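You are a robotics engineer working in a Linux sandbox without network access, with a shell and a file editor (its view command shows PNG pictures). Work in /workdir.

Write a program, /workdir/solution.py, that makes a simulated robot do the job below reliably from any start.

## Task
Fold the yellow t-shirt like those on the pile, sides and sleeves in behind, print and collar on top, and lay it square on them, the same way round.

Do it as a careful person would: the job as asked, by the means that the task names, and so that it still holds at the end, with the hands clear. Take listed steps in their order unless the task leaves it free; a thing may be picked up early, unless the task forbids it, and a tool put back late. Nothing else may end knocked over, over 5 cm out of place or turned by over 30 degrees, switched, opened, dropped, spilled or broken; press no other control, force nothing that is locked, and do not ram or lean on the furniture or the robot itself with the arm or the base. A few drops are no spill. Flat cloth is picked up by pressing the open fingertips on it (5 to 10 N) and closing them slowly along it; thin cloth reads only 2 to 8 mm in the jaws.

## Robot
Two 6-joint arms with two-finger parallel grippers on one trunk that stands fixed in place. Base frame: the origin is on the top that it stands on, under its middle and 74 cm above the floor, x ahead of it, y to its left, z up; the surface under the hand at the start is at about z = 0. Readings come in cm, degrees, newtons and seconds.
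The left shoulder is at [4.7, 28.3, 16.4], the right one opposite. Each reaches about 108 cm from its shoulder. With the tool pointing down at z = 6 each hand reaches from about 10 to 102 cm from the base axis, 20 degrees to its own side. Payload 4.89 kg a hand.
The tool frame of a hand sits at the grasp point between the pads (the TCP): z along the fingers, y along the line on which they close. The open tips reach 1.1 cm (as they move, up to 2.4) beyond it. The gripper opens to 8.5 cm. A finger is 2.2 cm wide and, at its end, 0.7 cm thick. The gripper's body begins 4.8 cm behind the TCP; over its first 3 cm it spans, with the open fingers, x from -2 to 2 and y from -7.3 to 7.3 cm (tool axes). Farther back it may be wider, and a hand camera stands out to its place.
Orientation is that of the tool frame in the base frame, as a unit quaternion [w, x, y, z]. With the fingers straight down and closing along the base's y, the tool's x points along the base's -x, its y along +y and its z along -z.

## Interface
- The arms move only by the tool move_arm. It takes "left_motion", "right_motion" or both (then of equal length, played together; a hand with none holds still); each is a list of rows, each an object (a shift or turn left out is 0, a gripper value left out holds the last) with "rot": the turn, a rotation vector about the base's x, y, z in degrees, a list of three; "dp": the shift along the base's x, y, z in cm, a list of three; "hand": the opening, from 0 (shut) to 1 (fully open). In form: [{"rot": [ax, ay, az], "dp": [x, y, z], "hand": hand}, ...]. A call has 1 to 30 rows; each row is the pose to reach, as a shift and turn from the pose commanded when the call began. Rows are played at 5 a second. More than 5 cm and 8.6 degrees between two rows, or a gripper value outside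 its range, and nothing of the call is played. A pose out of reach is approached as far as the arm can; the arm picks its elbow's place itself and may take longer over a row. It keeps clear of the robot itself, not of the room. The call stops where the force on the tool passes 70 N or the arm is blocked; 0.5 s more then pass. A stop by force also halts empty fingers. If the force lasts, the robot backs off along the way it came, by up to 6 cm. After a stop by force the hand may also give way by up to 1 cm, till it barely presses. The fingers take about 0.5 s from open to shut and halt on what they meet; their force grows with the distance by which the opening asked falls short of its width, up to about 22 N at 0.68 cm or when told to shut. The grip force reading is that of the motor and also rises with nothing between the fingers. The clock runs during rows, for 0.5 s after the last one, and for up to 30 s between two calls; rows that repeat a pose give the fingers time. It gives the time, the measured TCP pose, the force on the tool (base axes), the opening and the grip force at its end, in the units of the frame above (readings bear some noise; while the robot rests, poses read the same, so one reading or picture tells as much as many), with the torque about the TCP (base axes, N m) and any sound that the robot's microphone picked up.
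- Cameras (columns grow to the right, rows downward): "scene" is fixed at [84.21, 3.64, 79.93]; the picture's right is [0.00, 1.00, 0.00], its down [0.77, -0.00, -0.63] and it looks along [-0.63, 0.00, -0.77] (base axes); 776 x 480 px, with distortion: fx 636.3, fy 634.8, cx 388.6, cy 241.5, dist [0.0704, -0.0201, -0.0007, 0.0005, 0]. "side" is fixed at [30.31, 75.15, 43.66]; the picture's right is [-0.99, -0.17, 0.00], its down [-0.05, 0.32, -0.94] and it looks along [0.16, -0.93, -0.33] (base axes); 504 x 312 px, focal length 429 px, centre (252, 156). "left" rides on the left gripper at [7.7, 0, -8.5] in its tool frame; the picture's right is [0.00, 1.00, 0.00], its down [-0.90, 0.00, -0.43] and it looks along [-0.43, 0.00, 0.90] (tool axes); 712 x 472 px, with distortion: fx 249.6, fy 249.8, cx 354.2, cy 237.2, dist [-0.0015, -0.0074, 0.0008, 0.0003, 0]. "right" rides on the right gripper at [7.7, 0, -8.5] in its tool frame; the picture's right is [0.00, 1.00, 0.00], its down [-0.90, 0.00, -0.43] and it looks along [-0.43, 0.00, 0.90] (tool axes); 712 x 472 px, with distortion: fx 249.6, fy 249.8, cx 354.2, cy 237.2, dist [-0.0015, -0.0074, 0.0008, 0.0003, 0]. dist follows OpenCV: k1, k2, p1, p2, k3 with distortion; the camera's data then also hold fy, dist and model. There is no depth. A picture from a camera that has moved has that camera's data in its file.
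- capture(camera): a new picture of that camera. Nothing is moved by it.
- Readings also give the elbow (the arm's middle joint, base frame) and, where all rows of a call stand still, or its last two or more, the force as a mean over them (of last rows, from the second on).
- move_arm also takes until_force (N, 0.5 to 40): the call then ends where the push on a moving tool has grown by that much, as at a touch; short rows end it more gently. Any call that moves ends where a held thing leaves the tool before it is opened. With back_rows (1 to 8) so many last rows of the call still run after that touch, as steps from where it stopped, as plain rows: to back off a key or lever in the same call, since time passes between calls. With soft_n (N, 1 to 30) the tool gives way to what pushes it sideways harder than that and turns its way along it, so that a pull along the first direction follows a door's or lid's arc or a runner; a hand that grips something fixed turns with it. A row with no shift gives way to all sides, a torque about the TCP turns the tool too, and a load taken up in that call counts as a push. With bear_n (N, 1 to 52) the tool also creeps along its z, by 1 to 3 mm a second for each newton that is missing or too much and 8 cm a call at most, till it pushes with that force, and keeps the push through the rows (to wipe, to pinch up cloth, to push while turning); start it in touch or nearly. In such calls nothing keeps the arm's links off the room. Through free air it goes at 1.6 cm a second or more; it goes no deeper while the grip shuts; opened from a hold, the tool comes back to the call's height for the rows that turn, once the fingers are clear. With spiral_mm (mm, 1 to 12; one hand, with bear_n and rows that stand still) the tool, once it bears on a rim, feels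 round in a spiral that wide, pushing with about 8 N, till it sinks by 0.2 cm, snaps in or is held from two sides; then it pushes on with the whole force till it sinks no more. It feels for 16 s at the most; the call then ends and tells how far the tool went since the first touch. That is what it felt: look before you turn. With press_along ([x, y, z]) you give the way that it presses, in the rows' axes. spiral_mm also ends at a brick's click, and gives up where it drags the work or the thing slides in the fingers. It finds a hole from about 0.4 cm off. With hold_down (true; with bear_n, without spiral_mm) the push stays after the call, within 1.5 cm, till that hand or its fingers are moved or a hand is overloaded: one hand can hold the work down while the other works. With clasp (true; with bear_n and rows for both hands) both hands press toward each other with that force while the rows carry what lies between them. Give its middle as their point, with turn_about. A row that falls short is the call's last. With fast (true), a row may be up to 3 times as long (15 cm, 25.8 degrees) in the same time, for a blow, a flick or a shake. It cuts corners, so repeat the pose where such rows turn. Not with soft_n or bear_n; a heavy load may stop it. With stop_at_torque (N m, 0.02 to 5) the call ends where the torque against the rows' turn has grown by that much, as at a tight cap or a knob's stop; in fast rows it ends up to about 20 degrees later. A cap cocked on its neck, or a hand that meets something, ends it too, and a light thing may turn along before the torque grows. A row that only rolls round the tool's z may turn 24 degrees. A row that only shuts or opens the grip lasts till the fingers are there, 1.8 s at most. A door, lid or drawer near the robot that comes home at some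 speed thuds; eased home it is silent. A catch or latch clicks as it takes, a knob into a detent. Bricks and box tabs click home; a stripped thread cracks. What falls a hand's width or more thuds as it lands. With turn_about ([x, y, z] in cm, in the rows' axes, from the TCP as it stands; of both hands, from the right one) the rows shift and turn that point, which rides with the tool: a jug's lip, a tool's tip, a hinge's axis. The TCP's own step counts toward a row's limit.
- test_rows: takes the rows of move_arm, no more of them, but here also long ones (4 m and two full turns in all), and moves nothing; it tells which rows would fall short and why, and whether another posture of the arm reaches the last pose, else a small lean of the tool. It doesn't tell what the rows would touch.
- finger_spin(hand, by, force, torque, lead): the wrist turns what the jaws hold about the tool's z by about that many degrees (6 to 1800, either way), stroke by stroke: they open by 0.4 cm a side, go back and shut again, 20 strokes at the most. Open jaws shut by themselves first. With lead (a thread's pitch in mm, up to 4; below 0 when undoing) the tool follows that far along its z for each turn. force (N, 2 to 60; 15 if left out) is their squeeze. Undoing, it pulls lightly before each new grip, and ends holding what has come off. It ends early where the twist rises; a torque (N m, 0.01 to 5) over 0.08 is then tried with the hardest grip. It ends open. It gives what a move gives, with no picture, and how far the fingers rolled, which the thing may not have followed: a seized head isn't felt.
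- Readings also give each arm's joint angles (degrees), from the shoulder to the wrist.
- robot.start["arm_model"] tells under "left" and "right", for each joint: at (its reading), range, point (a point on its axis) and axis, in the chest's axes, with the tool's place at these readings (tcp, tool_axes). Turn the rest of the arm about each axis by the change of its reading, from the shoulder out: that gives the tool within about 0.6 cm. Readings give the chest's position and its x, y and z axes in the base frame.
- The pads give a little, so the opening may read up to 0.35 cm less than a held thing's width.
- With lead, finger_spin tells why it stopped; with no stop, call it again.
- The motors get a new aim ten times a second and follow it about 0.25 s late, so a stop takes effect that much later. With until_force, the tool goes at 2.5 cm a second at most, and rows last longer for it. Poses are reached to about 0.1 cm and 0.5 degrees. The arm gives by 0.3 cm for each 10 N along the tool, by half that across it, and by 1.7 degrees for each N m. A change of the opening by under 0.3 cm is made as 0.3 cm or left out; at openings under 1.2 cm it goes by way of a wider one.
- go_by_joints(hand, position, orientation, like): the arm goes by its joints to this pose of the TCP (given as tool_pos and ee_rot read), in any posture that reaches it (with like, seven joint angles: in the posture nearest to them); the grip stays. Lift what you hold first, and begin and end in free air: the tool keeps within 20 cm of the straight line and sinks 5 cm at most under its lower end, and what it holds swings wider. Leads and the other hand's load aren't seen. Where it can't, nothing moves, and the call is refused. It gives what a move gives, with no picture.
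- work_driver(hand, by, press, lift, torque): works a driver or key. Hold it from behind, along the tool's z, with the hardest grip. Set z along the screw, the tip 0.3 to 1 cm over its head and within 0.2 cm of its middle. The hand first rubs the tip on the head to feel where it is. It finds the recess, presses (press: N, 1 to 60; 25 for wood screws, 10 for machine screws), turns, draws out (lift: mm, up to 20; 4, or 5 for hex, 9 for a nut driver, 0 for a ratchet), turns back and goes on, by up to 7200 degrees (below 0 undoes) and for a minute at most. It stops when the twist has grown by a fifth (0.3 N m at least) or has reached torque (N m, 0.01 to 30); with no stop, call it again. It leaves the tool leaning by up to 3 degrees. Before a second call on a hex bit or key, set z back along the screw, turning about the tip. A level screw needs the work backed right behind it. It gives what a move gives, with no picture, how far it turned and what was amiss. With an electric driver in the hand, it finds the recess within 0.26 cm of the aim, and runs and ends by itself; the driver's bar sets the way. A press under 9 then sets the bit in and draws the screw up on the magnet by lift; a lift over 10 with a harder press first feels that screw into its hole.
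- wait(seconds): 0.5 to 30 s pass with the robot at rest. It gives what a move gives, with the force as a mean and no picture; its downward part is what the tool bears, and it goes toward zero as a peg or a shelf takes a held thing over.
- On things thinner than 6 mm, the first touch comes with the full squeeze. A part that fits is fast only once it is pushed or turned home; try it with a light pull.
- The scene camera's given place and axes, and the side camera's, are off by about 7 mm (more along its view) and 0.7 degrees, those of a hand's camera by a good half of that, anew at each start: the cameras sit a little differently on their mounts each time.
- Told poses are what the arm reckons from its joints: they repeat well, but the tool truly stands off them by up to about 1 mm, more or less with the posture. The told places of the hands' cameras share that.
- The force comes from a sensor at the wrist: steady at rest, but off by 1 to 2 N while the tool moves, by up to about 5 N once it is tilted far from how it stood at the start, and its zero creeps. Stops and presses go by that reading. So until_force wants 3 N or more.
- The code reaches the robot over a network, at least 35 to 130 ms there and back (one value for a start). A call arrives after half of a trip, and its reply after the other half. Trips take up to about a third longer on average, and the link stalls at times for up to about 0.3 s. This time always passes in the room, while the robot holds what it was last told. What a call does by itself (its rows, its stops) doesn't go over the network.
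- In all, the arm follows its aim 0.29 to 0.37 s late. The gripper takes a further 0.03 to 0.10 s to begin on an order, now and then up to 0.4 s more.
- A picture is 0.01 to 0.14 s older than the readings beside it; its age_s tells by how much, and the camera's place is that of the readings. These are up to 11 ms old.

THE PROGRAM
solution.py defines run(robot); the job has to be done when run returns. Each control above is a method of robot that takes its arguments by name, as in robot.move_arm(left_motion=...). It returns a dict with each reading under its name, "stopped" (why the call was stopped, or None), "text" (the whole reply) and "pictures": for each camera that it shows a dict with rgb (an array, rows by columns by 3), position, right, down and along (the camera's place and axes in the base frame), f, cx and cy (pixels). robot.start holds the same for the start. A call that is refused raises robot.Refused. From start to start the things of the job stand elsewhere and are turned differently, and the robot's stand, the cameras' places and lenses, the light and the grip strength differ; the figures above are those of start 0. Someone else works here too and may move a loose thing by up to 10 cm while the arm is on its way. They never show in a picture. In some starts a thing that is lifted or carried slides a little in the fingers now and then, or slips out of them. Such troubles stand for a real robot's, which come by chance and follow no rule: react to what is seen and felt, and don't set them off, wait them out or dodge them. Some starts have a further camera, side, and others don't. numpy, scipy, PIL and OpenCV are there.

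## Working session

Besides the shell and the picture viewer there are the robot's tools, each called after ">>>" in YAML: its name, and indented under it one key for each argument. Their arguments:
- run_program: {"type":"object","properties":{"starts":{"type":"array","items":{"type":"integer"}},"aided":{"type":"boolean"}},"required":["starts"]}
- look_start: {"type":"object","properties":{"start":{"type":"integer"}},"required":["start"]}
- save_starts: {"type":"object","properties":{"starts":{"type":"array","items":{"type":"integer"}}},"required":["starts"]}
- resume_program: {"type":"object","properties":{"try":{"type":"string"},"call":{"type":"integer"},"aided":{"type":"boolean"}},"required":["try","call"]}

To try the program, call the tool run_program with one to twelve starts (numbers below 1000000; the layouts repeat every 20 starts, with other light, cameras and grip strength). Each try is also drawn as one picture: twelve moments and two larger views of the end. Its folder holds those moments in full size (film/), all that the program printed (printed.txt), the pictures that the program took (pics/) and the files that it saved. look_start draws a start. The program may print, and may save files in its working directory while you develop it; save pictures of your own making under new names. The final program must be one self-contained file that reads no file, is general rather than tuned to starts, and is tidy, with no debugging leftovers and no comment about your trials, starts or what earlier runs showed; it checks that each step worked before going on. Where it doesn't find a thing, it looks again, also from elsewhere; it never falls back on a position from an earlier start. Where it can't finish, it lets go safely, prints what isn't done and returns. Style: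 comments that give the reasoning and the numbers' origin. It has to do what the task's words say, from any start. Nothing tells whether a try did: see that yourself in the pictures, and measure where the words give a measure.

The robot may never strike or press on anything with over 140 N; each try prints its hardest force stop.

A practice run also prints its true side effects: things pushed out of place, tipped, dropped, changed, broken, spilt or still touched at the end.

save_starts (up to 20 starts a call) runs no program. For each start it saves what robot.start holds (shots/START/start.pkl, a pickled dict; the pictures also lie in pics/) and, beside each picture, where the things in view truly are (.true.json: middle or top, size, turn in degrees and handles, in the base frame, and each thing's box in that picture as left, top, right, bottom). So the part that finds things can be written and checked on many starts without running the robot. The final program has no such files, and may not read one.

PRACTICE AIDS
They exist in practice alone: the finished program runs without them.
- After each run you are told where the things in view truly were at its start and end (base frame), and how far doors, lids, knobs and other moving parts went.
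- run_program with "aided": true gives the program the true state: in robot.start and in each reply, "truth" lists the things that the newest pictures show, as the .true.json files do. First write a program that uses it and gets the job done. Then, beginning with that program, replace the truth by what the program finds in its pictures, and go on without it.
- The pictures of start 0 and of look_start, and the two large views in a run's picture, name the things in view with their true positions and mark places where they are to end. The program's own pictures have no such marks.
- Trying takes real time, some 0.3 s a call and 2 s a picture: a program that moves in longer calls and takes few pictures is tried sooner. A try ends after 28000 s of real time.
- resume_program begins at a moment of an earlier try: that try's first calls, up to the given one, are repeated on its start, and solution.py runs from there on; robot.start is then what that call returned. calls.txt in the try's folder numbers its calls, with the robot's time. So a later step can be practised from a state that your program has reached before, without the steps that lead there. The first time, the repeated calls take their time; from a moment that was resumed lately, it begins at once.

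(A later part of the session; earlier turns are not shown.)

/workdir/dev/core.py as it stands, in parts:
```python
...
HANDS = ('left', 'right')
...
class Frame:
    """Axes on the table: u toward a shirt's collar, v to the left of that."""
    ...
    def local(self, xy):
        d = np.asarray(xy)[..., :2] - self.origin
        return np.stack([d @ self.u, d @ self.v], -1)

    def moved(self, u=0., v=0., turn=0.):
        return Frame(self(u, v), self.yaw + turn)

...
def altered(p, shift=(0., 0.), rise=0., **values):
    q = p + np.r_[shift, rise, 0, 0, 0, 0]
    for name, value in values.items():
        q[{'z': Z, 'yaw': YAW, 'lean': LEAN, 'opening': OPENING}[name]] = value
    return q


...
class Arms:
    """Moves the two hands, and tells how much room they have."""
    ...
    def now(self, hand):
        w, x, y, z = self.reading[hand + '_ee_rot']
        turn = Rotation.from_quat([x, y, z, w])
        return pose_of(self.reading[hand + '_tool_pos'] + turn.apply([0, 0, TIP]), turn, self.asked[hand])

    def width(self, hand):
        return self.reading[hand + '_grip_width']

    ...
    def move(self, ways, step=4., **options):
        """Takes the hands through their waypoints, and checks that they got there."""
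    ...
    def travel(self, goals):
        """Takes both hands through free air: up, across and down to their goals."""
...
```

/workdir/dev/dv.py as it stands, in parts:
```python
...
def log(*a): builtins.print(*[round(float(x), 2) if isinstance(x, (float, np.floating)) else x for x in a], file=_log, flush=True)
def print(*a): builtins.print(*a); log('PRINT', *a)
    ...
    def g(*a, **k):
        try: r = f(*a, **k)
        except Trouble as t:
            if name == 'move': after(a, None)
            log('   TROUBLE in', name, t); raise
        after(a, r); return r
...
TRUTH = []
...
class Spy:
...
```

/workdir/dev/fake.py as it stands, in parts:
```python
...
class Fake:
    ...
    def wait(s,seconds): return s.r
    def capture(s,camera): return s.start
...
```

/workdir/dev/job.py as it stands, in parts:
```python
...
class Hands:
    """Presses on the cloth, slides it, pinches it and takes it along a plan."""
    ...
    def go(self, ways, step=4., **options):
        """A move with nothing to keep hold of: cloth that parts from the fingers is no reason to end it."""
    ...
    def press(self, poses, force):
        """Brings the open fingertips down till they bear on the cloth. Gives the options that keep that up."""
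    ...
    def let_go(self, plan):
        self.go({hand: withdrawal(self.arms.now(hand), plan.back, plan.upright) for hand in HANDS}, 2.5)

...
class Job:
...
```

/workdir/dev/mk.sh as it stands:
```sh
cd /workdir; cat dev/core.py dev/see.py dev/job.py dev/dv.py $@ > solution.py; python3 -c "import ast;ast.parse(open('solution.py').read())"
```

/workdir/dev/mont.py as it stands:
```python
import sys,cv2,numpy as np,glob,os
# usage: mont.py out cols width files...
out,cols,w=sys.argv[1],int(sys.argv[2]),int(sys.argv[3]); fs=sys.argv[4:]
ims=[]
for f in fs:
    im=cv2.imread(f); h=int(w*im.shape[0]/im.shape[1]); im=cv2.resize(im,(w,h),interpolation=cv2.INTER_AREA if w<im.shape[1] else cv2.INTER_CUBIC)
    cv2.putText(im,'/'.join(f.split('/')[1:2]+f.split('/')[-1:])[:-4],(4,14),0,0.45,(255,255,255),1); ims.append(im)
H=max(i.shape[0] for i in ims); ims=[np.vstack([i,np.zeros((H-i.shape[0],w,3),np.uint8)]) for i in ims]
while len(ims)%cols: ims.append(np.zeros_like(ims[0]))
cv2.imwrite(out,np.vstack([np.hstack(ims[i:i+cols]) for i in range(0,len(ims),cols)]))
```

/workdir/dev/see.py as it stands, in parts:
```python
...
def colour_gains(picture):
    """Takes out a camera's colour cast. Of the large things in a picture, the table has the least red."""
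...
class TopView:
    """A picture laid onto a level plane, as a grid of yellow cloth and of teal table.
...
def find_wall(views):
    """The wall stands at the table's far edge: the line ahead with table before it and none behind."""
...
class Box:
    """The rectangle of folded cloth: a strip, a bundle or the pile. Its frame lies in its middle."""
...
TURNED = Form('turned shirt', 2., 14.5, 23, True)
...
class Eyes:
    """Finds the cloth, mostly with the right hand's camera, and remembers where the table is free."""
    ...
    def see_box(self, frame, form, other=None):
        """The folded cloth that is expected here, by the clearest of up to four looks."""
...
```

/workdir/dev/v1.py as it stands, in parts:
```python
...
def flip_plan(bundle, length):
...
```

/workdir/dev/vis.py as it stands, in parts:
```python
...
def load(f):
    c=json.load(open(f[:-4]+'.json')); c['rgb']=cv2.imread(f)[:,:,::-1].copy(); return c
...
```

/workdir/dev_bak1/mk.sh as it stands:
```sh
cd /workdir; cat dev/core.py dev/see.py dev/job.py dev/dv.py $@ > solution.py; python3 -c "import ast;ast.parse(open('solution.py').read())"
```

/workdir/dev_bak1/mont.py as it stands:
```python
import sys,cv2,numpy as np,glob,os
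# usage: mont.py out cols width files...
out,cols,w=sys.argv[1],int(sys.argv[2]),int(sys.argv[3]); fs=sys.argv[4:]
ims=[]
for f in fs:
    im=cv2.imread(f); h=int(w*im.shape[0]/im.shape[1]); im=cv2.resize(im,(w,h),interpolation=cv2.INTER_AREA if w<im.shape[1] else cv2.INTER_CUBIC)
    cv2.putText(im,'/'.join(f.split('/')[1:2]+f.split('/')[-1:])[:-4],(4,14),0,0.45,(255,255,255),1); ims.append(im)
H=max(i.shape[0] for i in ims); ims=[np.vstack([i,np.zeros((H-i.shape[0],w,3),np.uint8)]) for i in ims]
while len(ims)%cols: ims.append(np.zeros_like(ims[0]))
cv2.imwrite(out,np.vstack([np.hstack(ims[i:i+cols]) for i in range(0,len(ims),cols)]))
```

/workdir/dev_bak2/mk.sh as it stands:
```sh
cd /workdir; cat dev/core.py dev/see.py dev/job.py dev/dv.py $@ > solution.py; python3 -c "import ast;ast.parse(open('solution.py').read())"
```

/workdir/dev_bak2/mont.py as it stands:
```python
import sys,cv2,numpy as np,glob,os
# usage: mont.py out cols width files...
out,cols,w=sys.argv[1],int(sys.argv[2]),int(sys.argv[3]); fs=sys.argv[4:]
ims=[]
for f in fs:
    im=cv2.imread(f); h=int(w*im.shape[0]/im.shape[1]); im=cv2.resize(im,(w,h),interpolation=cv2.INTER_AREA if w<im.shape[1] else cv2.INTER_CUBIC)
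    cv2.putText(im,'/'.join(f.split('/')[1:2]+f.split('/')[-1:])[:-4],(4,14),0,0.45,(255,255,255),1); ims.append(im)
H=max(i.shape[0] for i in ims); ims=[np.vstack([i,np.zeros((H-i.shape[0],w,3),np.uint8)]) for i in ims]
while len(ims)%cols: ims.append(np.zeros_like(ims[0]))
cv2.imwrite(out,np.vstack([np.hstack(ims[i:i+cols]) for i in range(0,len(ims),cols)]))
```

View /workdir/pics/m1.png

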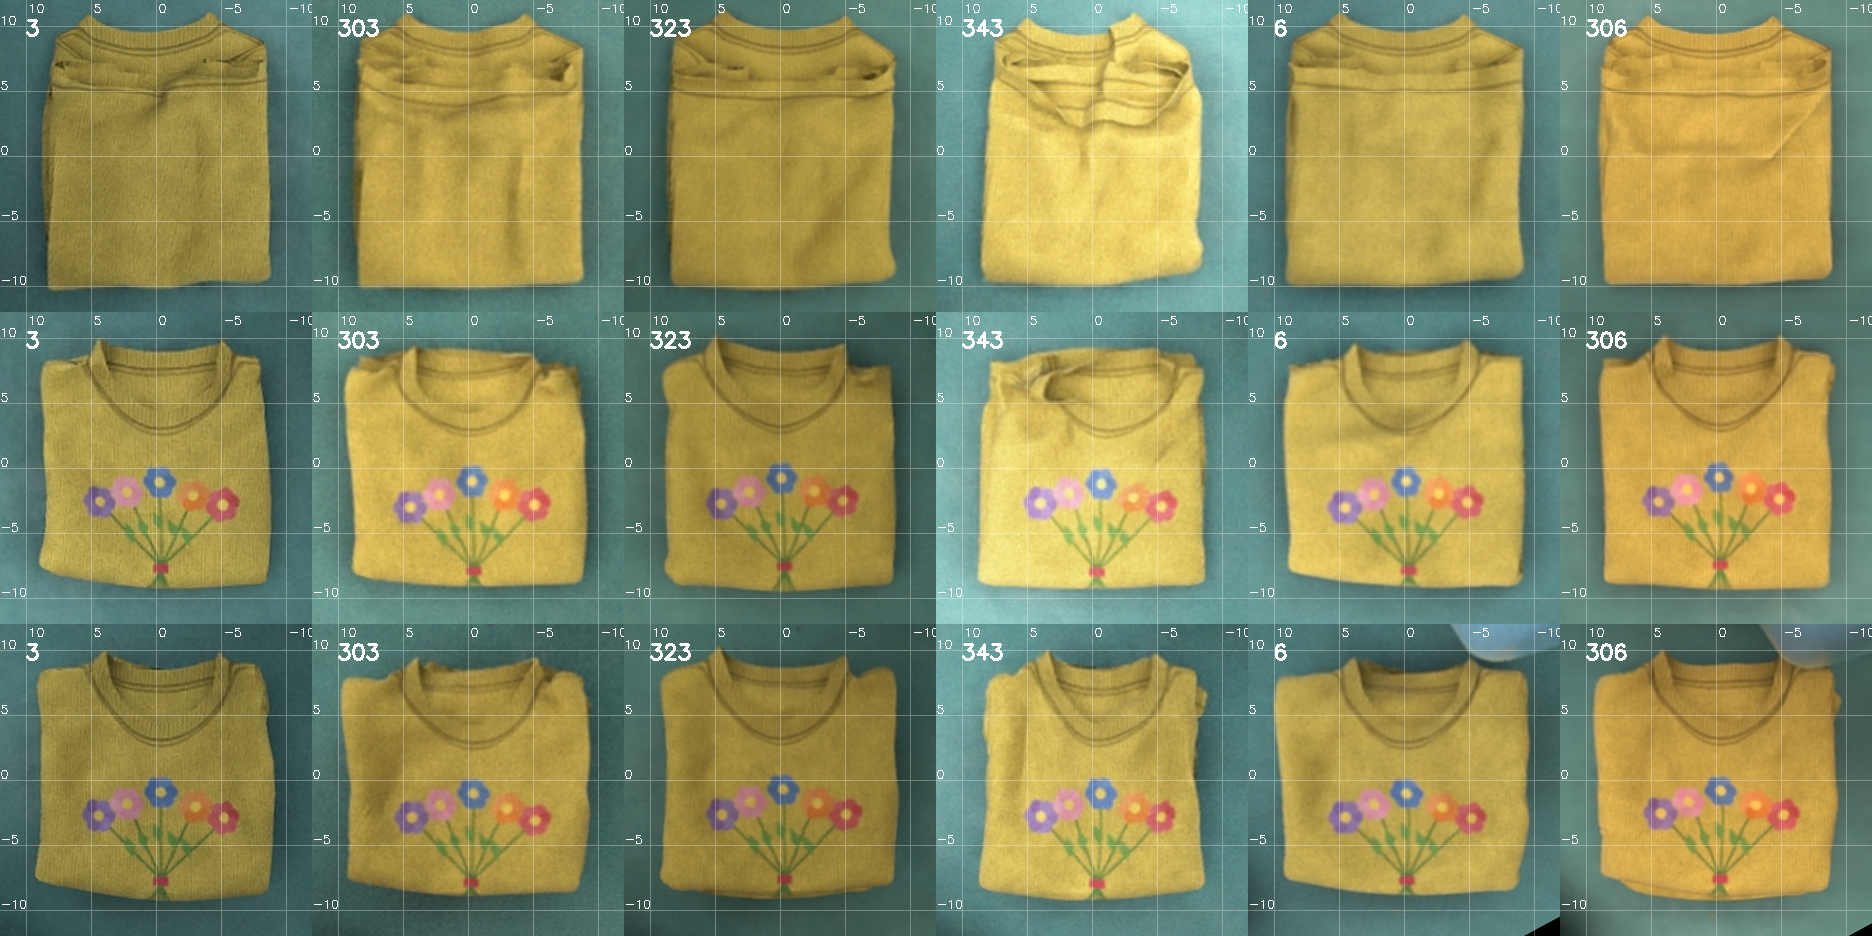

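View /workdir/pics/m.png

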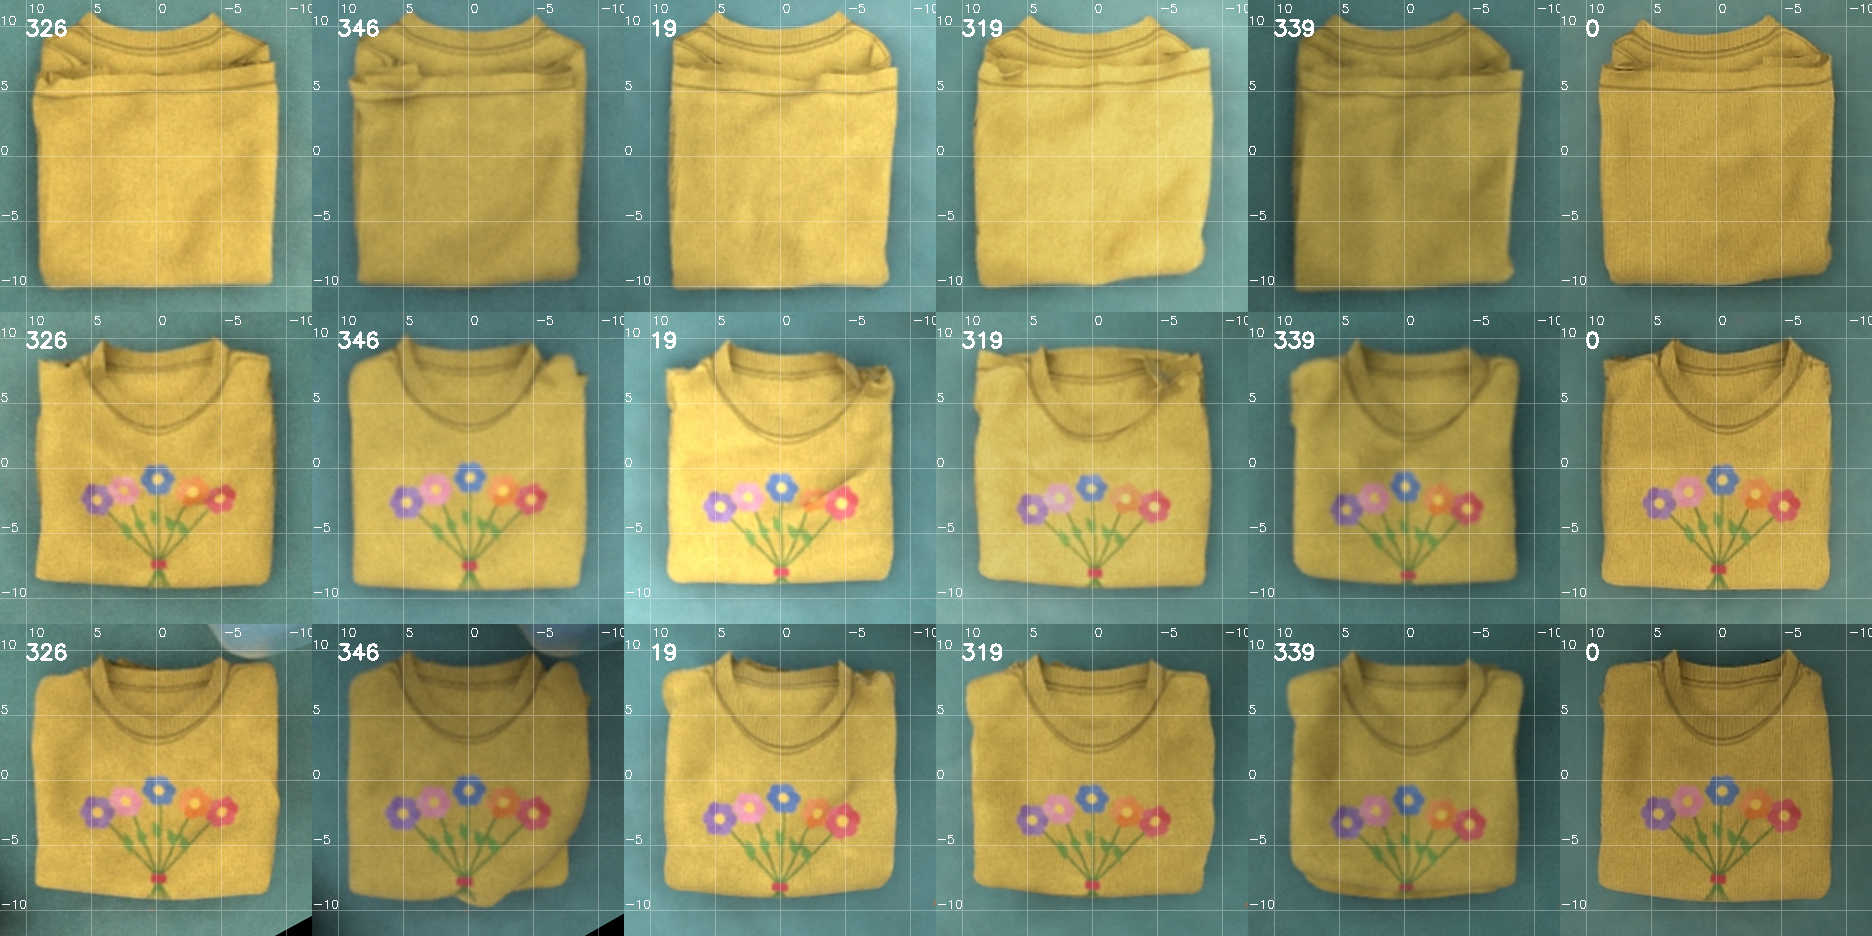

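```bash
cd /workdir; sed -n '/^VARS/,$p' runs/017_start0/solution.py | cut -c1-420; grep -n "def .*plan" runs/017_start0/solution.py; sed -n '/^def collar_plan/,/^def /p' runs/017_start0/solution.py | cut -c1-260; ls runs/017_start140/pics | grep png | tr '\n' ' '
```

```text
VARS = [dict(eins=5.5, etilt=20, ev=7.3), dict(eins=6.3, etilt=20), dict(eins=5.5, etilt=10, ev=7.3), dict(eins=5.5, etilt=30), dict(eins=5.5, etilt=20, hu=34.5), dict(eins=5.5, etilt=30, hu=32.5, ev=7.3), dict(eins=6.3, etilt=0, ev=7),
        dict(seq='S3', kins=5, last='flat', cins=3.5, ctilt=30, um=10.5, spread=-0.5, spread2=0.5), dict(seq='S3', last='flat'), dict(seq='S3', last='flat', cins=3, ctilt=20, um=12), dict(seq='S3', last='flat', kins=4.5, cins=4.5, ctilt=40, um=11, spread=0.5, spread2=1.2), dict(seq='S3', last='flat', cins=4.5, ctilt=15, um=11)]
def main(robot):
    A = Arms(robot); F = true_shirt(A); P = true_pile(A)
    V = dict(BASE, **VARS[variant(robot)]); print(VARS[variant(robot)]); s = 1
    fold(A, side_plan(F, s, V))
    F = F.moved(-0.55, 0.5 * s)
    fold(A, side_plan(F, -s, V)); report(A, F)
    F = true_shirt(A).moved(-0.3); G = P.moved(-9.9)
    if V['seq'] == 'S2':
        fold(A, half_plan(F, V)); report(A, F); B, L, W = look(A, F, 28, F.yaw)
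    else:
        fold(A, collar_plan(F, V)); report(A, F); B, L, W = look(A, F.moved(20, 0, 180), 10, F.yaw)
    c = B(L / 2, 0); to = np.array([42., -3.]); turn = wrap(-5 + (180 if V['seq'] == 'S2' else 0) - B.yaw)
    spin(A, c, turn, V['force'], 'right', to - c); B = Frame(to, B.yaw + turn).moved(-L / 2); report(A, B)
    B, L, W = look(A, B, L / 2, -5); V['L'] = L + (0.6 if V['seq'] == 'S2' else 0)
    if V['last'] == 'fold':
        opts = [(cap, ls, rs) for cap in (50, 40, 30, 20, 10) for ls in (0, 12, 24) for rs in (0, -12, 12)]; make = lambda o: foldedge_plan(B, G, 4.1, V, *o)
    elif V['last'] == 'end':
        opts = [(cap, ls, rs) for cap in (50, 40, 30, 20, 10) for ls in (0, 12, 24) for rs in (0, -12, 12)]; make = lambda o: end_plan(B, G, 4.1, V, V['seq'] == 'S2', *o)
    else:
        opts = [(ls, rs, cl) for ls in (40, 30) for rs in (40, 30) for cl in (0, 180)]; make = lambda o: flat_plan(B, W, G, 4.1, V, *o)
    rooms = [plan_room(A, make(o)) for o in opts]; k = int(np.argmax([min(r[0], 0.5) for r in rooms])); print(opts[k], rooms[k])
    if V['last'] != 'flat': end_carry(A, make(opts[k]), V)
    else: flat_carry(A, make(opts[k]))
    final_look(A, P)
264:    def plan_travel(self, starts, goals):
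378:def side_plan(F, sg, V):
389:def half_plan(F, V):
395:def fold(A, plan):
398:def turn_plan(B, W, G, top, V, s=-1, us=None):
409:def page_turn(A, plan):
414:def carry_plan(B, W, G, top, V):
421:def flat_carry(A, plan):
438:def plan_room(A, plan):
454:def collar_plan(F, V):
460:def end_plan(B, G, top, V, flip, cap, ls, rs):
471:def end_carry(A, plan, V):
476:def flat_plan(B, W, G, top, V, ls, rs, cl):
501:def foldedge_plan(B, G, top, V, cap, ls, rs):
def collar_plan(F, V):
    bites = {h: bite(F(38.2, SIDE[h] * 6.7), -F.u, F.yaw - SIDE[h] * 90, V['kins']) for h in HANDS}; ways = {}
    for h, (a, b) in bites.items():
        u0, v = F.local(b[:2]); u1 = V['ku']; rad = (u0 - u1) / 2
        ways[h] = [pose(F((u0 + u1) / 2 + rad * np.cos(np.pi * t), v), 0.2 + rad * np.sin(np.pi * t) * V['hh'] + 2 * t, b[YAW], F.u * V['htilt'] * t) for t in np.linspace(0, 1, 23)[1:]]
    return bites, ways
def end_plan(B, G, top, V, flip, cap, ls, rs):
000_left.png 000_right.png 000_scene.png 000_side.png 029_right.png 037_right.png 042_right.png 048_left.png 049_right.png 051_side.png 052_right.png 055_right.png 059_right.png 062_right.png 
```

```bash
cd /workdir; fs=""; for n in 140 160 180 200 220; do fs="$fs $(ls runs/017_start$n/pics/*_right.png | sed -n '2p;3p;$p' | tr '\n' ' ')"; done; cat > dev/crop.py <<'E'
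import sys,cv2,numpy as np
cols=int(sys.argv[1]); ims=[]
for f in sys.argv[2:]:
    im=cv2.imread(f); hsv=im.astype(int); m=((hsv[...,2]-hsv[...,0])>60)&((hsv[...,1]-hsv[...,0])>50)
    n,l,st,c=cv2.connectedComponentsWithStats(m.astype('u1')); k=1+np.argmin([np.hypot(c[i,0]-356,c[i,1]-200)+(1e4 if st[i,4]<2000 else 0) for i in range(1,n)])
    r=int(max(st[k,2:4])*0.62); im=cv2.getRectSubPix(im,(2*r,2*r),(float(st[k,0]+st[k,2]/2),float(st[k,1]+st[k,3]/2))); im=cv2.resize(im,(300,300),interpolation=cv2.INTER_CUBIC)
    cv2.putText(im,f.split('/')[1]+' '+f.split('/')[-1][:3],(4,14),0,0.45,(255,255,255),1); ims.append(im)
while len(ims)%cols: ims.append(0*ims[0])
cv2.imwrite('pics/m.png',np.vstack([np.hstack(ims[i:i+cols]) for i in range(0,len(ims),cols)]))
E
python3 dev/crop.py 6 $fs
```

```text
(no output)
```

View /workdir/pics/m.png

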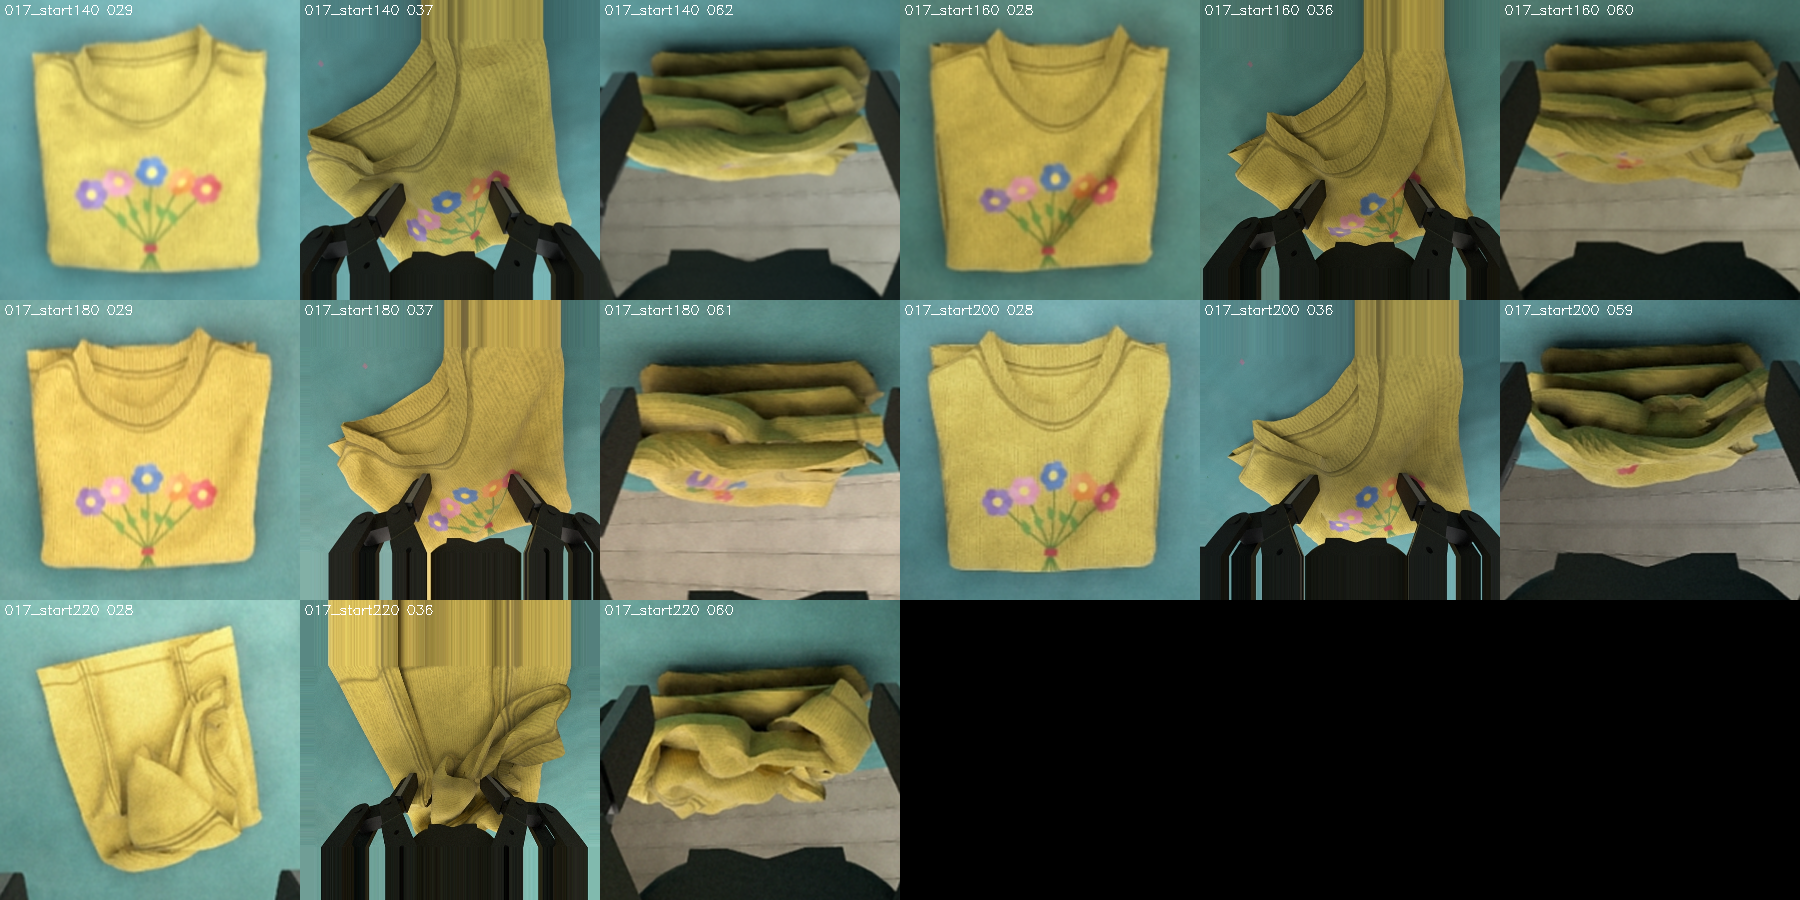

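```bash
cd /workdir; head -c 1500 dev/r2.py; echo; echo ----; tail -25 runs/025_*/solution.py | cut -c1-240; sed -n '58,75p' runs/035_start0/calls.txt; grep -n "SEE folded\|error\|SEE pile" runs/035_start0/log.txt; sed -n '/SEE folded/,$p' runs/035_start0/log.txt | cut -c1-60 | head -20
```

```text
def run(robot):
    try:
        job = resumed(robot); A = job.arms; A.asked = {h: 0 for h in HANDS}
        for h in HANDS: print(A.now(h))
        w = {h: withdrawal(A.now(h), 2.8, 4.) for h in HANDS}
        rows = rows_through({h: np.vstack([A.now(h), w[h]]) for h in HANDS}, 2.5)
        print(rows)
        try: A.move(w, step=2.5)
        except Trouble as t: print(t)
        print({k: v for k, v in A.reading.items() if k not in ('truth', 'pictures', 'text')}); print(A.reading['text'][:500])
    except Exception: print(traceback.format_exc()[-900:])

----
def _peek(s):
    if sys._getframe(2).f_code.co_name in ('turn_over', 'lay_on_pile'): s.arms.picture('right')
Job.peek = _peek
def run(robot):
    t0 = time.time()
    try:
        job = Job(robot); globals().get('setup', lambda j: 0)(job); job.do()
        P = job.arms.pile.frame
        job.arms.travel({'right': pose(P(0, 19), 7, P.yaw - 90, -P.v * 30, JAWS), 'left': pose((28, 45), 22, 0)}); job.arms.picture('right')
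    except Exception: print(traceback.format_exc()[-900:])
    print('real', time.time() - t0, 'cpu', time.process_time())
MODEL = {'left': {'at': [5.53, 11.27, 0.0, 85.38, 96.66, 90.0, 5.52], 'range': [[-170.0, 170.0], [-95.0, 112.0], [0.0, 0.0], [2.0, 164.0], [-66.0, 273.0], [-170.0, 170.0], [-175.0, 175.0]], 'point': [[6.0, 42.0, 0.0], [4.67, 28.26, 0.0], [4
def resumed(robot):
    robot.start.setdefault('arm_model', MODEL); robot.start.setdefault('chest position', [0, 0, 16.4]); return Job(robot)
def run(robot):
    try:
        job = resumed(robot); A = job.arms; A.asked = {h: 0 for h in HANDS}
        for h in HANDS: print(A.now(h))
        w = {h: withdrawal(A.now(h), 2.8, 4.) for h in HANDS}
        rows = rows_through({h: np.vstack([A.now(h), w[h]]) for h in HANDS}, 2.5)
        print(rows)
        try: A.move(w, step=2.5)
        except Trouble as t: print(t)
        print({k: v for k, v in A.reading.items() if k not in ('truth', 'pictures', 'text')}); print(A.reading['text'][:500])
    except Exception: print(traceback.format_exc()[-900:])
58 99.9 s move_arm
59 103.0 s move_arm
60 104.5 s move_arm
61 109.9 s move_arm
62 111.0 s wait
63 111.0 s capture
64 116.5 s move_arm
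65 116.6 s test_rows
66 117.7 s wait
67 117.7 s capture
68 117.8 s capture
69 119.1 s move_arm
70 120.3 s move_arm
71 123.0 s move_arm
72 125.7 s move_arm
73 125.8 s capture
74 127.8 s move_arm
75 127.9 s capture
11:   error [-0.02  0.47 -0.11]
13:   SEE pile [ 42.4  -33.16] -28.98 17.91 16.4 0.31 0.96 1.0
48:   SEE folded_shirt [46.4   7.22] 9.84 19.69 17.87 0.59 0.96 1.0
59:   SEE folded_shirt [45.08  6.16] 147.67 19.54 17.73 0.49 0.96 1.0
72:   SEE pile [ 42.42 -33.27] -29.17 18.02 16.4 0.33 0.95 1.0
   SEE folded_shirt [46.4   7.22] 9.84 19.69 17.87 0.59 0.96
      true own [ 7.6 -4.4  0.7] [7.4 4.  0.9] [ 1.8 -3.5  0.
   grip 0 (40, 0, 0) (40, 0, 0)
   PLACE 2 (array([45.,  6.]), 151.0211702878064)
[92.6] travel | l [28.  36.  22.1 -0. ] F[-0.3  0.3  0.2] w2
[95.1] press | l [28.  36.  22.1 -0. ] F[0.1 0.1 0. ] w2.92 
[96.7] press | l [28.  36.  22.1 -0. ] F[0.  0.3 0.3] w2.92 
[99.9] slide | l [28.  36.  22.1 -0. ] F[0.1 0.2 0.1] w2.92 
[103.0] slide | l [28.  36.  22.1 -0. ] F[ 0.   0.  -0.1] w2
[104.5] slide | l [28.  36.  22.1 -0. ] F[-0.1  0.3  0. ] w2
[109.9] travel | l [28.  36.1 22.   0.1] F[-0.3 -0.2  0.2] w
   SEE folded_shirt [45.08  6.16] 147.67 19.54 17.73 0.49 0.
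      true own [ 7.7 -4.3  0.6] [7.2 4.1 0.8] [ 2.  -3.5  0.
   grip 0 (40, 0, 0) (40, 0, 0)
[116.5] travel | l [  42.2   16.2    5.  -122.2] F[ 0.   0. 
   allowed 2.4
[119.1] press | l [  42.2   16.3    0.7 -122.3] F[-0.1  0.1 
[120.3] press | l [  42.2   16.3   -0.2 -122.2] F[-1.8  2.1 
[123.0] pinch | l [  44.6   14.7    0.7 -122.8] F[-2.8  2.  
[125.7] handle | l [  52.8    9.6   18.6 -122.4] F[-0.4  0.1
```

```bash
cd /workdir; cat > dev/mkres.py <<'E'
import sys,pickle,re,numpy as np
# usage: mkres.py RUNDIR  -> /tmp/res.py with what a resumed job needs
d=sys.argv[1]; n=d.split('start')[-1]
for f in ('core','see','job'): exec(open(f'dev/{f}.py').read())
sys.path.insert(0,'dev'); from vis import load
st=pickle.load(open(f'shots/{int(n)%20}/start.pkl','rb')); t=open(d+'/log.txt').read()
ps={c:load(f'{d}/pics/000_{c}.png') for c in ('scene','left','right')}; g={c:colour_gains(p).tolist() for c,p in ps.items()}
w=find_wall([TopView(dict(ps[h],gains=g[h]),0.) for h in HANDS])
x,y,yaw,L,W=map(float,re.findall(r'SEE pile \[\s*(\S+)\s+(\S+?)\s*\] (\S+) (\S+) (\S+)',t)[0]); e=list(map(float,re.findall(r'error \[(.*)\]',t)[0].split()))
x1,y1,a1,L1,W1=map(float,re.findall(r'SEE folded_shirt \[\s*(\S+)\s+(\S+?)\s*\] (\S+) (\S+) (\S+)',t)[-1])
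x2,y2,a2,L2,W2=map(float,re.findall(r'SEE turned_shirt \[\s*(\S+)\s+(\S+?)\s*\] (\S+) (\S+) (\S+)',t)[-1])
open('/tmp/res.py','w').write(f'''
def mkbox(f,l,w,top):
    b=Box.__new__(Box); b.frame,b.length,b.width,b.top=f,l,w,top; return b
def resumed(robot):
    robot.start.setdefault('arm_model', {st['arm_model']}); robot.start.setdefault('chest position', {list(st['chest position'])})
    j=Job.__new__(Job); j.arms=Arms(robot); e=j.eyes=Eyes.__new__(Eyes); j.hands=Hands(j.arms,e); j.to_do=list('abcde')
    e.arms,e.error,e.missed,e.pictures,e.free,e.gains=j.arms,np.array({e}),None,[],False,{{c:np.array(v) for c,v in {g}.items()}}
    j.arms.wall=(np.array({w[0].tolist()}),{float(w[1])}); j.arms.pile=mkbox(Frame(({x},{y}),{yaw}),{L},{W},4.1)
    return j
FOLDED=mkbox(Frame(({x1},{y1}),{a1}),{L1},{W1},1.5); TURN=mkbox(Frame(({x2},{y2}),{a2}),{L2},{W2},2)
def snap(j,tag,F,cam='right'):
    j.arms.reading=j.arms.robot.wait(seconds=0.5); j.arms.robot.capture(camera=cam)
    for o in TRUTH:
        if o['name']=='yellow t-shirt':
            f=lambda c: np.r_[F.local(c),c[2]].round(1); print(tag,'hem',*[f(c) for c in o['own_corners'][:2]],'neck',f(o['neck']),'c',f(o['centre']),'w',j.arms.width('left'),j.arms.width('right'))
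def run(robot):
    try: main(resumed(Spy(robot)))
    except Exception: print(traceback.format_exc()[-900:])
''')
E
python3 dev/mkres.py runs/035_start0; cat > /tmp/m.py <<'E'
def main(j):
    B=FOLDED; F=B.frame; plan=flip_plan(F,B.length); A,H=j.arms,j.hands
    A.travel({hand: altered(wide, rise=5) for hand, (wide, _) in plan.bites.items()}); snap(j,'over',F)
    bearing = H.press({hand: wide for hand, (wide, _) in plan.bites.items()}, 7); snap(j,'pressed',F)
    z={h:A.now(h)[Z] for h in HANDS}
    for sh in ([1,2,3],[4,5],[6,7],[8,8,8]):
        H.go({hand: altered(wide, z=z[hand]) + np.array(sh)[:,None]/8 * (shut - wide) for hand, (wide, shut) in plan.bites.items()}, **bearing); snap(j,f'close{sh[-1]}',F)
    A.move({h:plan.legs[0][h][:3] for h in HANDS},3); snap(j,'lift1',F)
    A.move({h:plan.legs[0][h][3:] for h in HANDS},3); snap(j,'lift',F)
    A.move(plan.legs[1],3); A.move({h:plan.legs[2][h][:9] for h in HANDS},3); snap(j,'lay1',F)
    A.move({h:plan.legs[2][h][9:] for h in HANDS},3); snap(j,'lay',F)
    H.let_go(plan); snap(j,'free',F)
    b=j.eyes.see_box(F.moved(turn=180),TURNED); print(b.length,b.width)
E
sh dev/mk.sh /tmp/res.py /tmp/m.py
```

```text
(no output)
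```

>>> resume_program:
  try: "035_start0"
  call: 63
  aided: true

```text
start 0: the program ran to its end; ended at 158 s after 38 calls; force stops 0; side effects: none; picture: runs/036_start0/film.png
truly, at the start (base frame, cm): yellow t-shirt middle [39.6, 5.7, 0.2], its own corners (two of the hem, then the upper outer ends) [[22.8, -13.4, 0.2], [16.3, 16.0, 0.3], [44.5, 30.4, 0.3], [54.4, -14.6, 0.3]], the middle of its top edge [57.2, 9.6, 0.2], 100% lying open; folded yellow t-shirt middle [42.8, -33.2, 3.0], turned -118.0 degrees; folded yellow t-shirt middle [42.5, -34.0, 1.0], turned -121.0 degrees; silk primula pot middle [74.0, 52.8, 6.5], turned -90.0 degrees
truly, at the end (base frame, cm): yellow t-shirt middle [45.6, 6.2, 1.2], its own corners (two of the hem, then the upper outer ends) [[55.2, 4.7, 1.5], [50.6, -1.8, 0.9], [49.3, 9.3, 2.4], [45.6, 1.6, 1.0]], the middle of its top edge [52.7, 0.1, 0.7], 28% lying open; folded yellow t-shirt middle [42.8, -33.2, 3.0], turned -118.0 degrees
over hem [ 7.7 -4.3  0.6] [7.2 4.1 0.8] neck [9.7 0.9 0.2] c [-0.9 -0.   1.2] w 8.04 8.19
pressed hem [ 7.7 -4.3  0.6] [7.2 4.1 0.8] neck [9.7 0.9 0.2] c [-0.9 -0.   1.2] w 8.25 8.19
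close3 hem [ 7.2 -4.3  1. ] [6.8 4.  2.1] neck [8.9 1.  1.1] c [-1.  -0.1  1.2] w 5.0 5.2
close5 hem [ 6.  -4.4  2.4] [6.3 4.1 2.4] neck [7.3 0.9 1. ] c [-1.1 -0.2  1.2] w 3.16 3.2
close7 hem [ 5.2 -4.3  2.5] [5.7 4.1 2.5] neck [6.2 1.2 0.9] c [-1.4 -0.2  1.2] w 1.24 1.09
close8 hem [ 4.9 -4.4  2.6] [5.5 4.3 2.6] neck [5.9 1.2 1. ] c [-1.4 -0.2  1.2] w 0.88 0.88
lift1 hem [ 3.7 -4.4 10.1] [ 4.2  4.2 10.3] neck [4.6 1.2 8.7] c [-1.  -0.2  4.1] w 0.8 0.8
lift hem [-5.1 -4.3 20.4] [-4.8  4.1 20.6] neck [-3.9  1.2 19.2] c [-5.5 -0.3 12. ] w 0.8 0.8
lay1 hem [-1.2 -4.3 12.8] [-1.   4.  13.1] neck [ 0.3  1.2 12.1] c [ 2.3 -0.3  5.5] w 0.8 0.8
lay hem [-6.9 -4.3  3. ] [-6.7  4.2  3.3] neck [-5.2  1.3  2.9] c [-0.2 -0.3  1.3] w 0.8 0.8
free hem [-9.3 -4.2  1.5] [-8.9  3.8  0.9] neck [-9.7  1.   0.7] c [-0.4 -0.3  1.2] w 2.96 2.92
17.814132099412895 17.05705192065646
```

```bash
cd /workdir; ls runs/036_start0/pics/*right.png | tr '\n' ' '; cat > dev/jaws.py <<'E'
import sys,cv2,numpy as np
cols=int(sys.argv[1]); ims=[]
for f in sys.argv[2:]:
    im=cv2.imread(f)[150:430,200:520]; im=cv2.resize(im,None,fx=1.45,fy=1.45,interpolation=cv2.INTER_CUBIC); im=np.uint8(255*(im/255.)**0.75)
    cv2.putText(im,f.split('/')[1]+' '+f.split('/')[-1][:3],(4,14),0,0.45,(255,255,255),1); ims.append(im)
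while len(ims)%cols: ims.append(0*ims[0])
cv2.imwrite('pics/m.png',np.vstack([np.hstack(ims[i:i+cols]) for i in range(0,len(ims),cols)]))
E
python3 dev/jaws.py 4 $(ls runs/036_start0/pics/*right.png | tail -11 | head -8)
```

```text
runs/036_start0/pics/080_right.png runs/036_start0/pics/084_right.png runs/036_start0/pics/088_right.png runs/036_start0/pics/092_right.png runs/036_start0/pics/095_right.png runs/036_start0/pics/098_right.png runs/036_start0/pics/102_right.png runs/036_start0/pics/105_right.png runs/036_start0/pics/108_right.png runs/036_start0/pics/113_right.png runs/036_start0/pics/117_right.png runs/036_start0/pics/120_right.png runs/036_start0/pics/124_right.png 
```

View /workdir/pics/m.png

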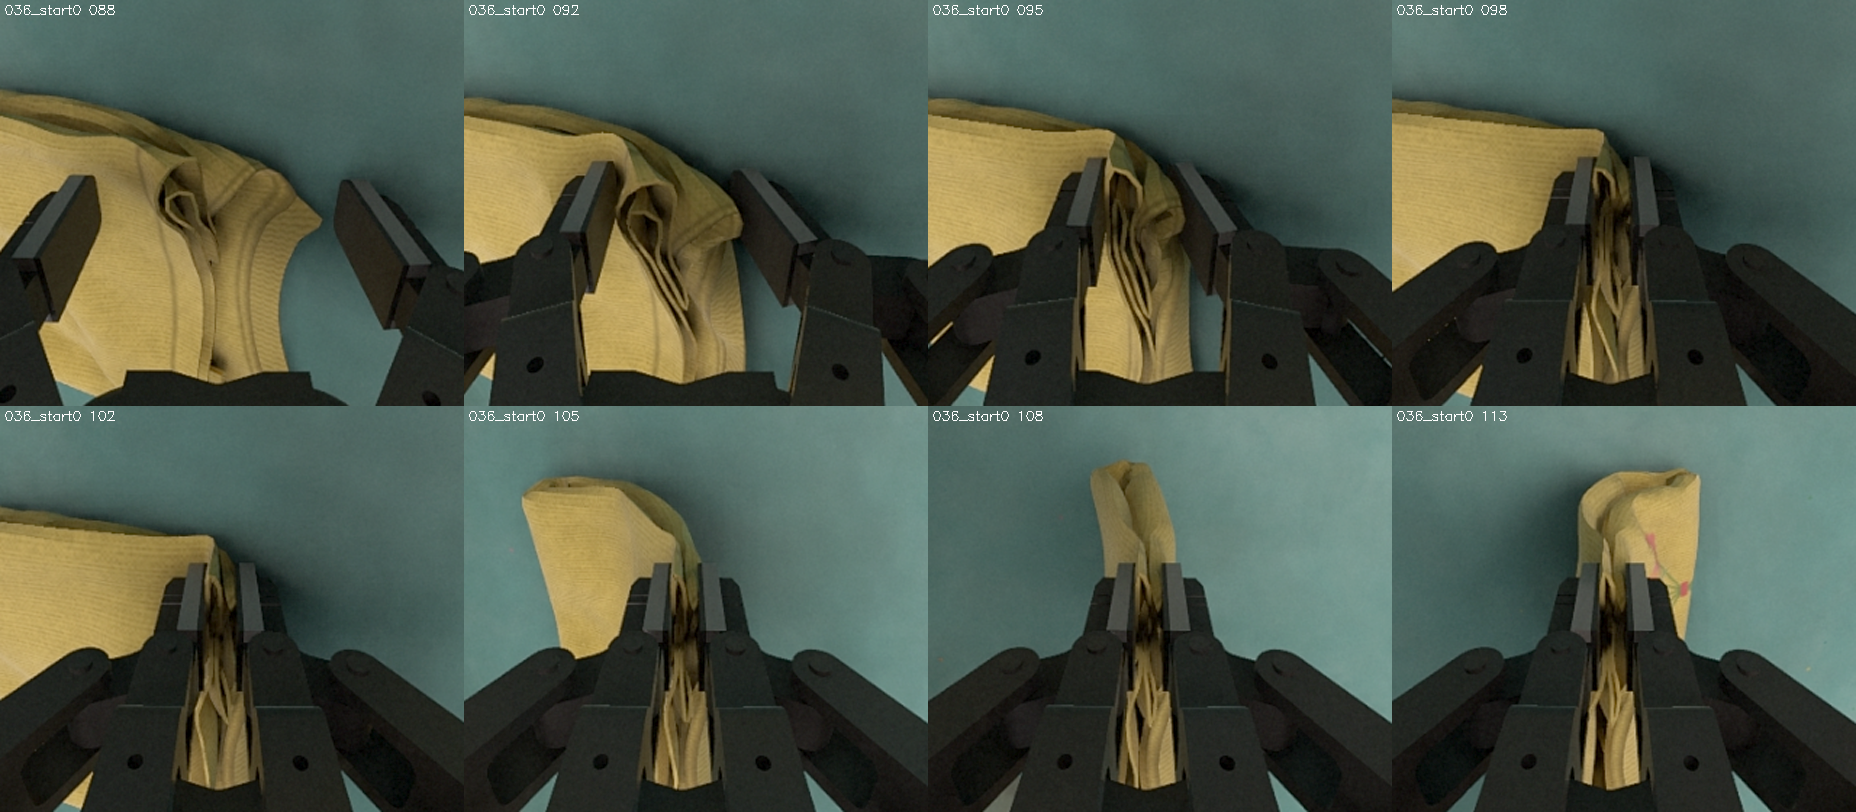

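```bash
cd /workdir; sed -n '/^def foldedge_plan/,/^BASE.update(force/p' runs/016_start60/solution.py | cut -c1-300; for n in 60 80 100; do head -c 1500 runs/016_start$n/printed.txt | grep -v "^\[" | head -12 | cut -c1-250; ls runs/016_start$n/pics | grep png | tr '\n' ' '; done; python3 dev/mont.py pics/m.png 4 470 $(for n in 60 80 100; do ls runs/016_start$n/pics/*right.png | tail -4; done)
```

```text
def foldedge_plan(B, G, top, V, cap, ls, rs):
    """the fold edge lies far from the robot, and is laid toward it"""
    away = B.yaw + 180; dy = wrap(G.yaw - away); L = V['L']; out = {'left': ls, 'right': rs}
    bites = {h: bite(B(0, -SIDE[h] * V['ev']), B.u, away - SIDE[h] * 90, V['eins'], V['etilt']) for h in HANDS}
    held = V['eins'] * 0.75; R = L - held; H = R + top + 3; lift, carry, lay = {}, {}, {}
    for h, (a, b) in bites.items():
        lift[h] = [pose(b[:2] + B.u * R * 0.6 * (1 - cosd(a)), b[2] + (H - b[2]) * sind(a), b[YAW], b[4:6] * (1 - a / 90)) for a in np.linspace(0, 90, 11)[1:]]
        lay[h] = [pose(G(L + V['over'] - (R + V['end'] + V['over']) * sind(a), SIDE[h] * (V['ev'] + V['spread'])), top + V['lz'] + (R + V['dz'] - V['lz']) * cosd(a), b[YAW] + dy,
                       G.u * min(V['ltilt'], cap if h == 'right' else 99) * a / 90 - SIDE[h] * G.v * out[h]) for a in np.linspace(0, 90, 17)]
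        carry[h] = [altered(lay[h][0], z=H)]
    return bites, lift, carry, lay
BASE.update(force=8, kins=4.3, ku=4)
000_left.png 000_right.png 000_scene.png 000_side.png 028_right.png 036_right.png 040_right.png 046_right.png 049_side.png 050_right.png 054_right.png 058_right.png 060_right.png 000_left.png 000_right.png 000_scene.png 000_side.png 028_right.png 036_right.png 040_right.png 047_right.png 049_side.png 050_right.png 054_right.png 058_right.png 061_right.png 000_left.png 000_right.png 000_scene.png 000_side.png 028_right.png 036_right.png 040_right.png 046_right.png 049_side.png 050_right.png 054_right.png 058_right.png 060_right.png 
```

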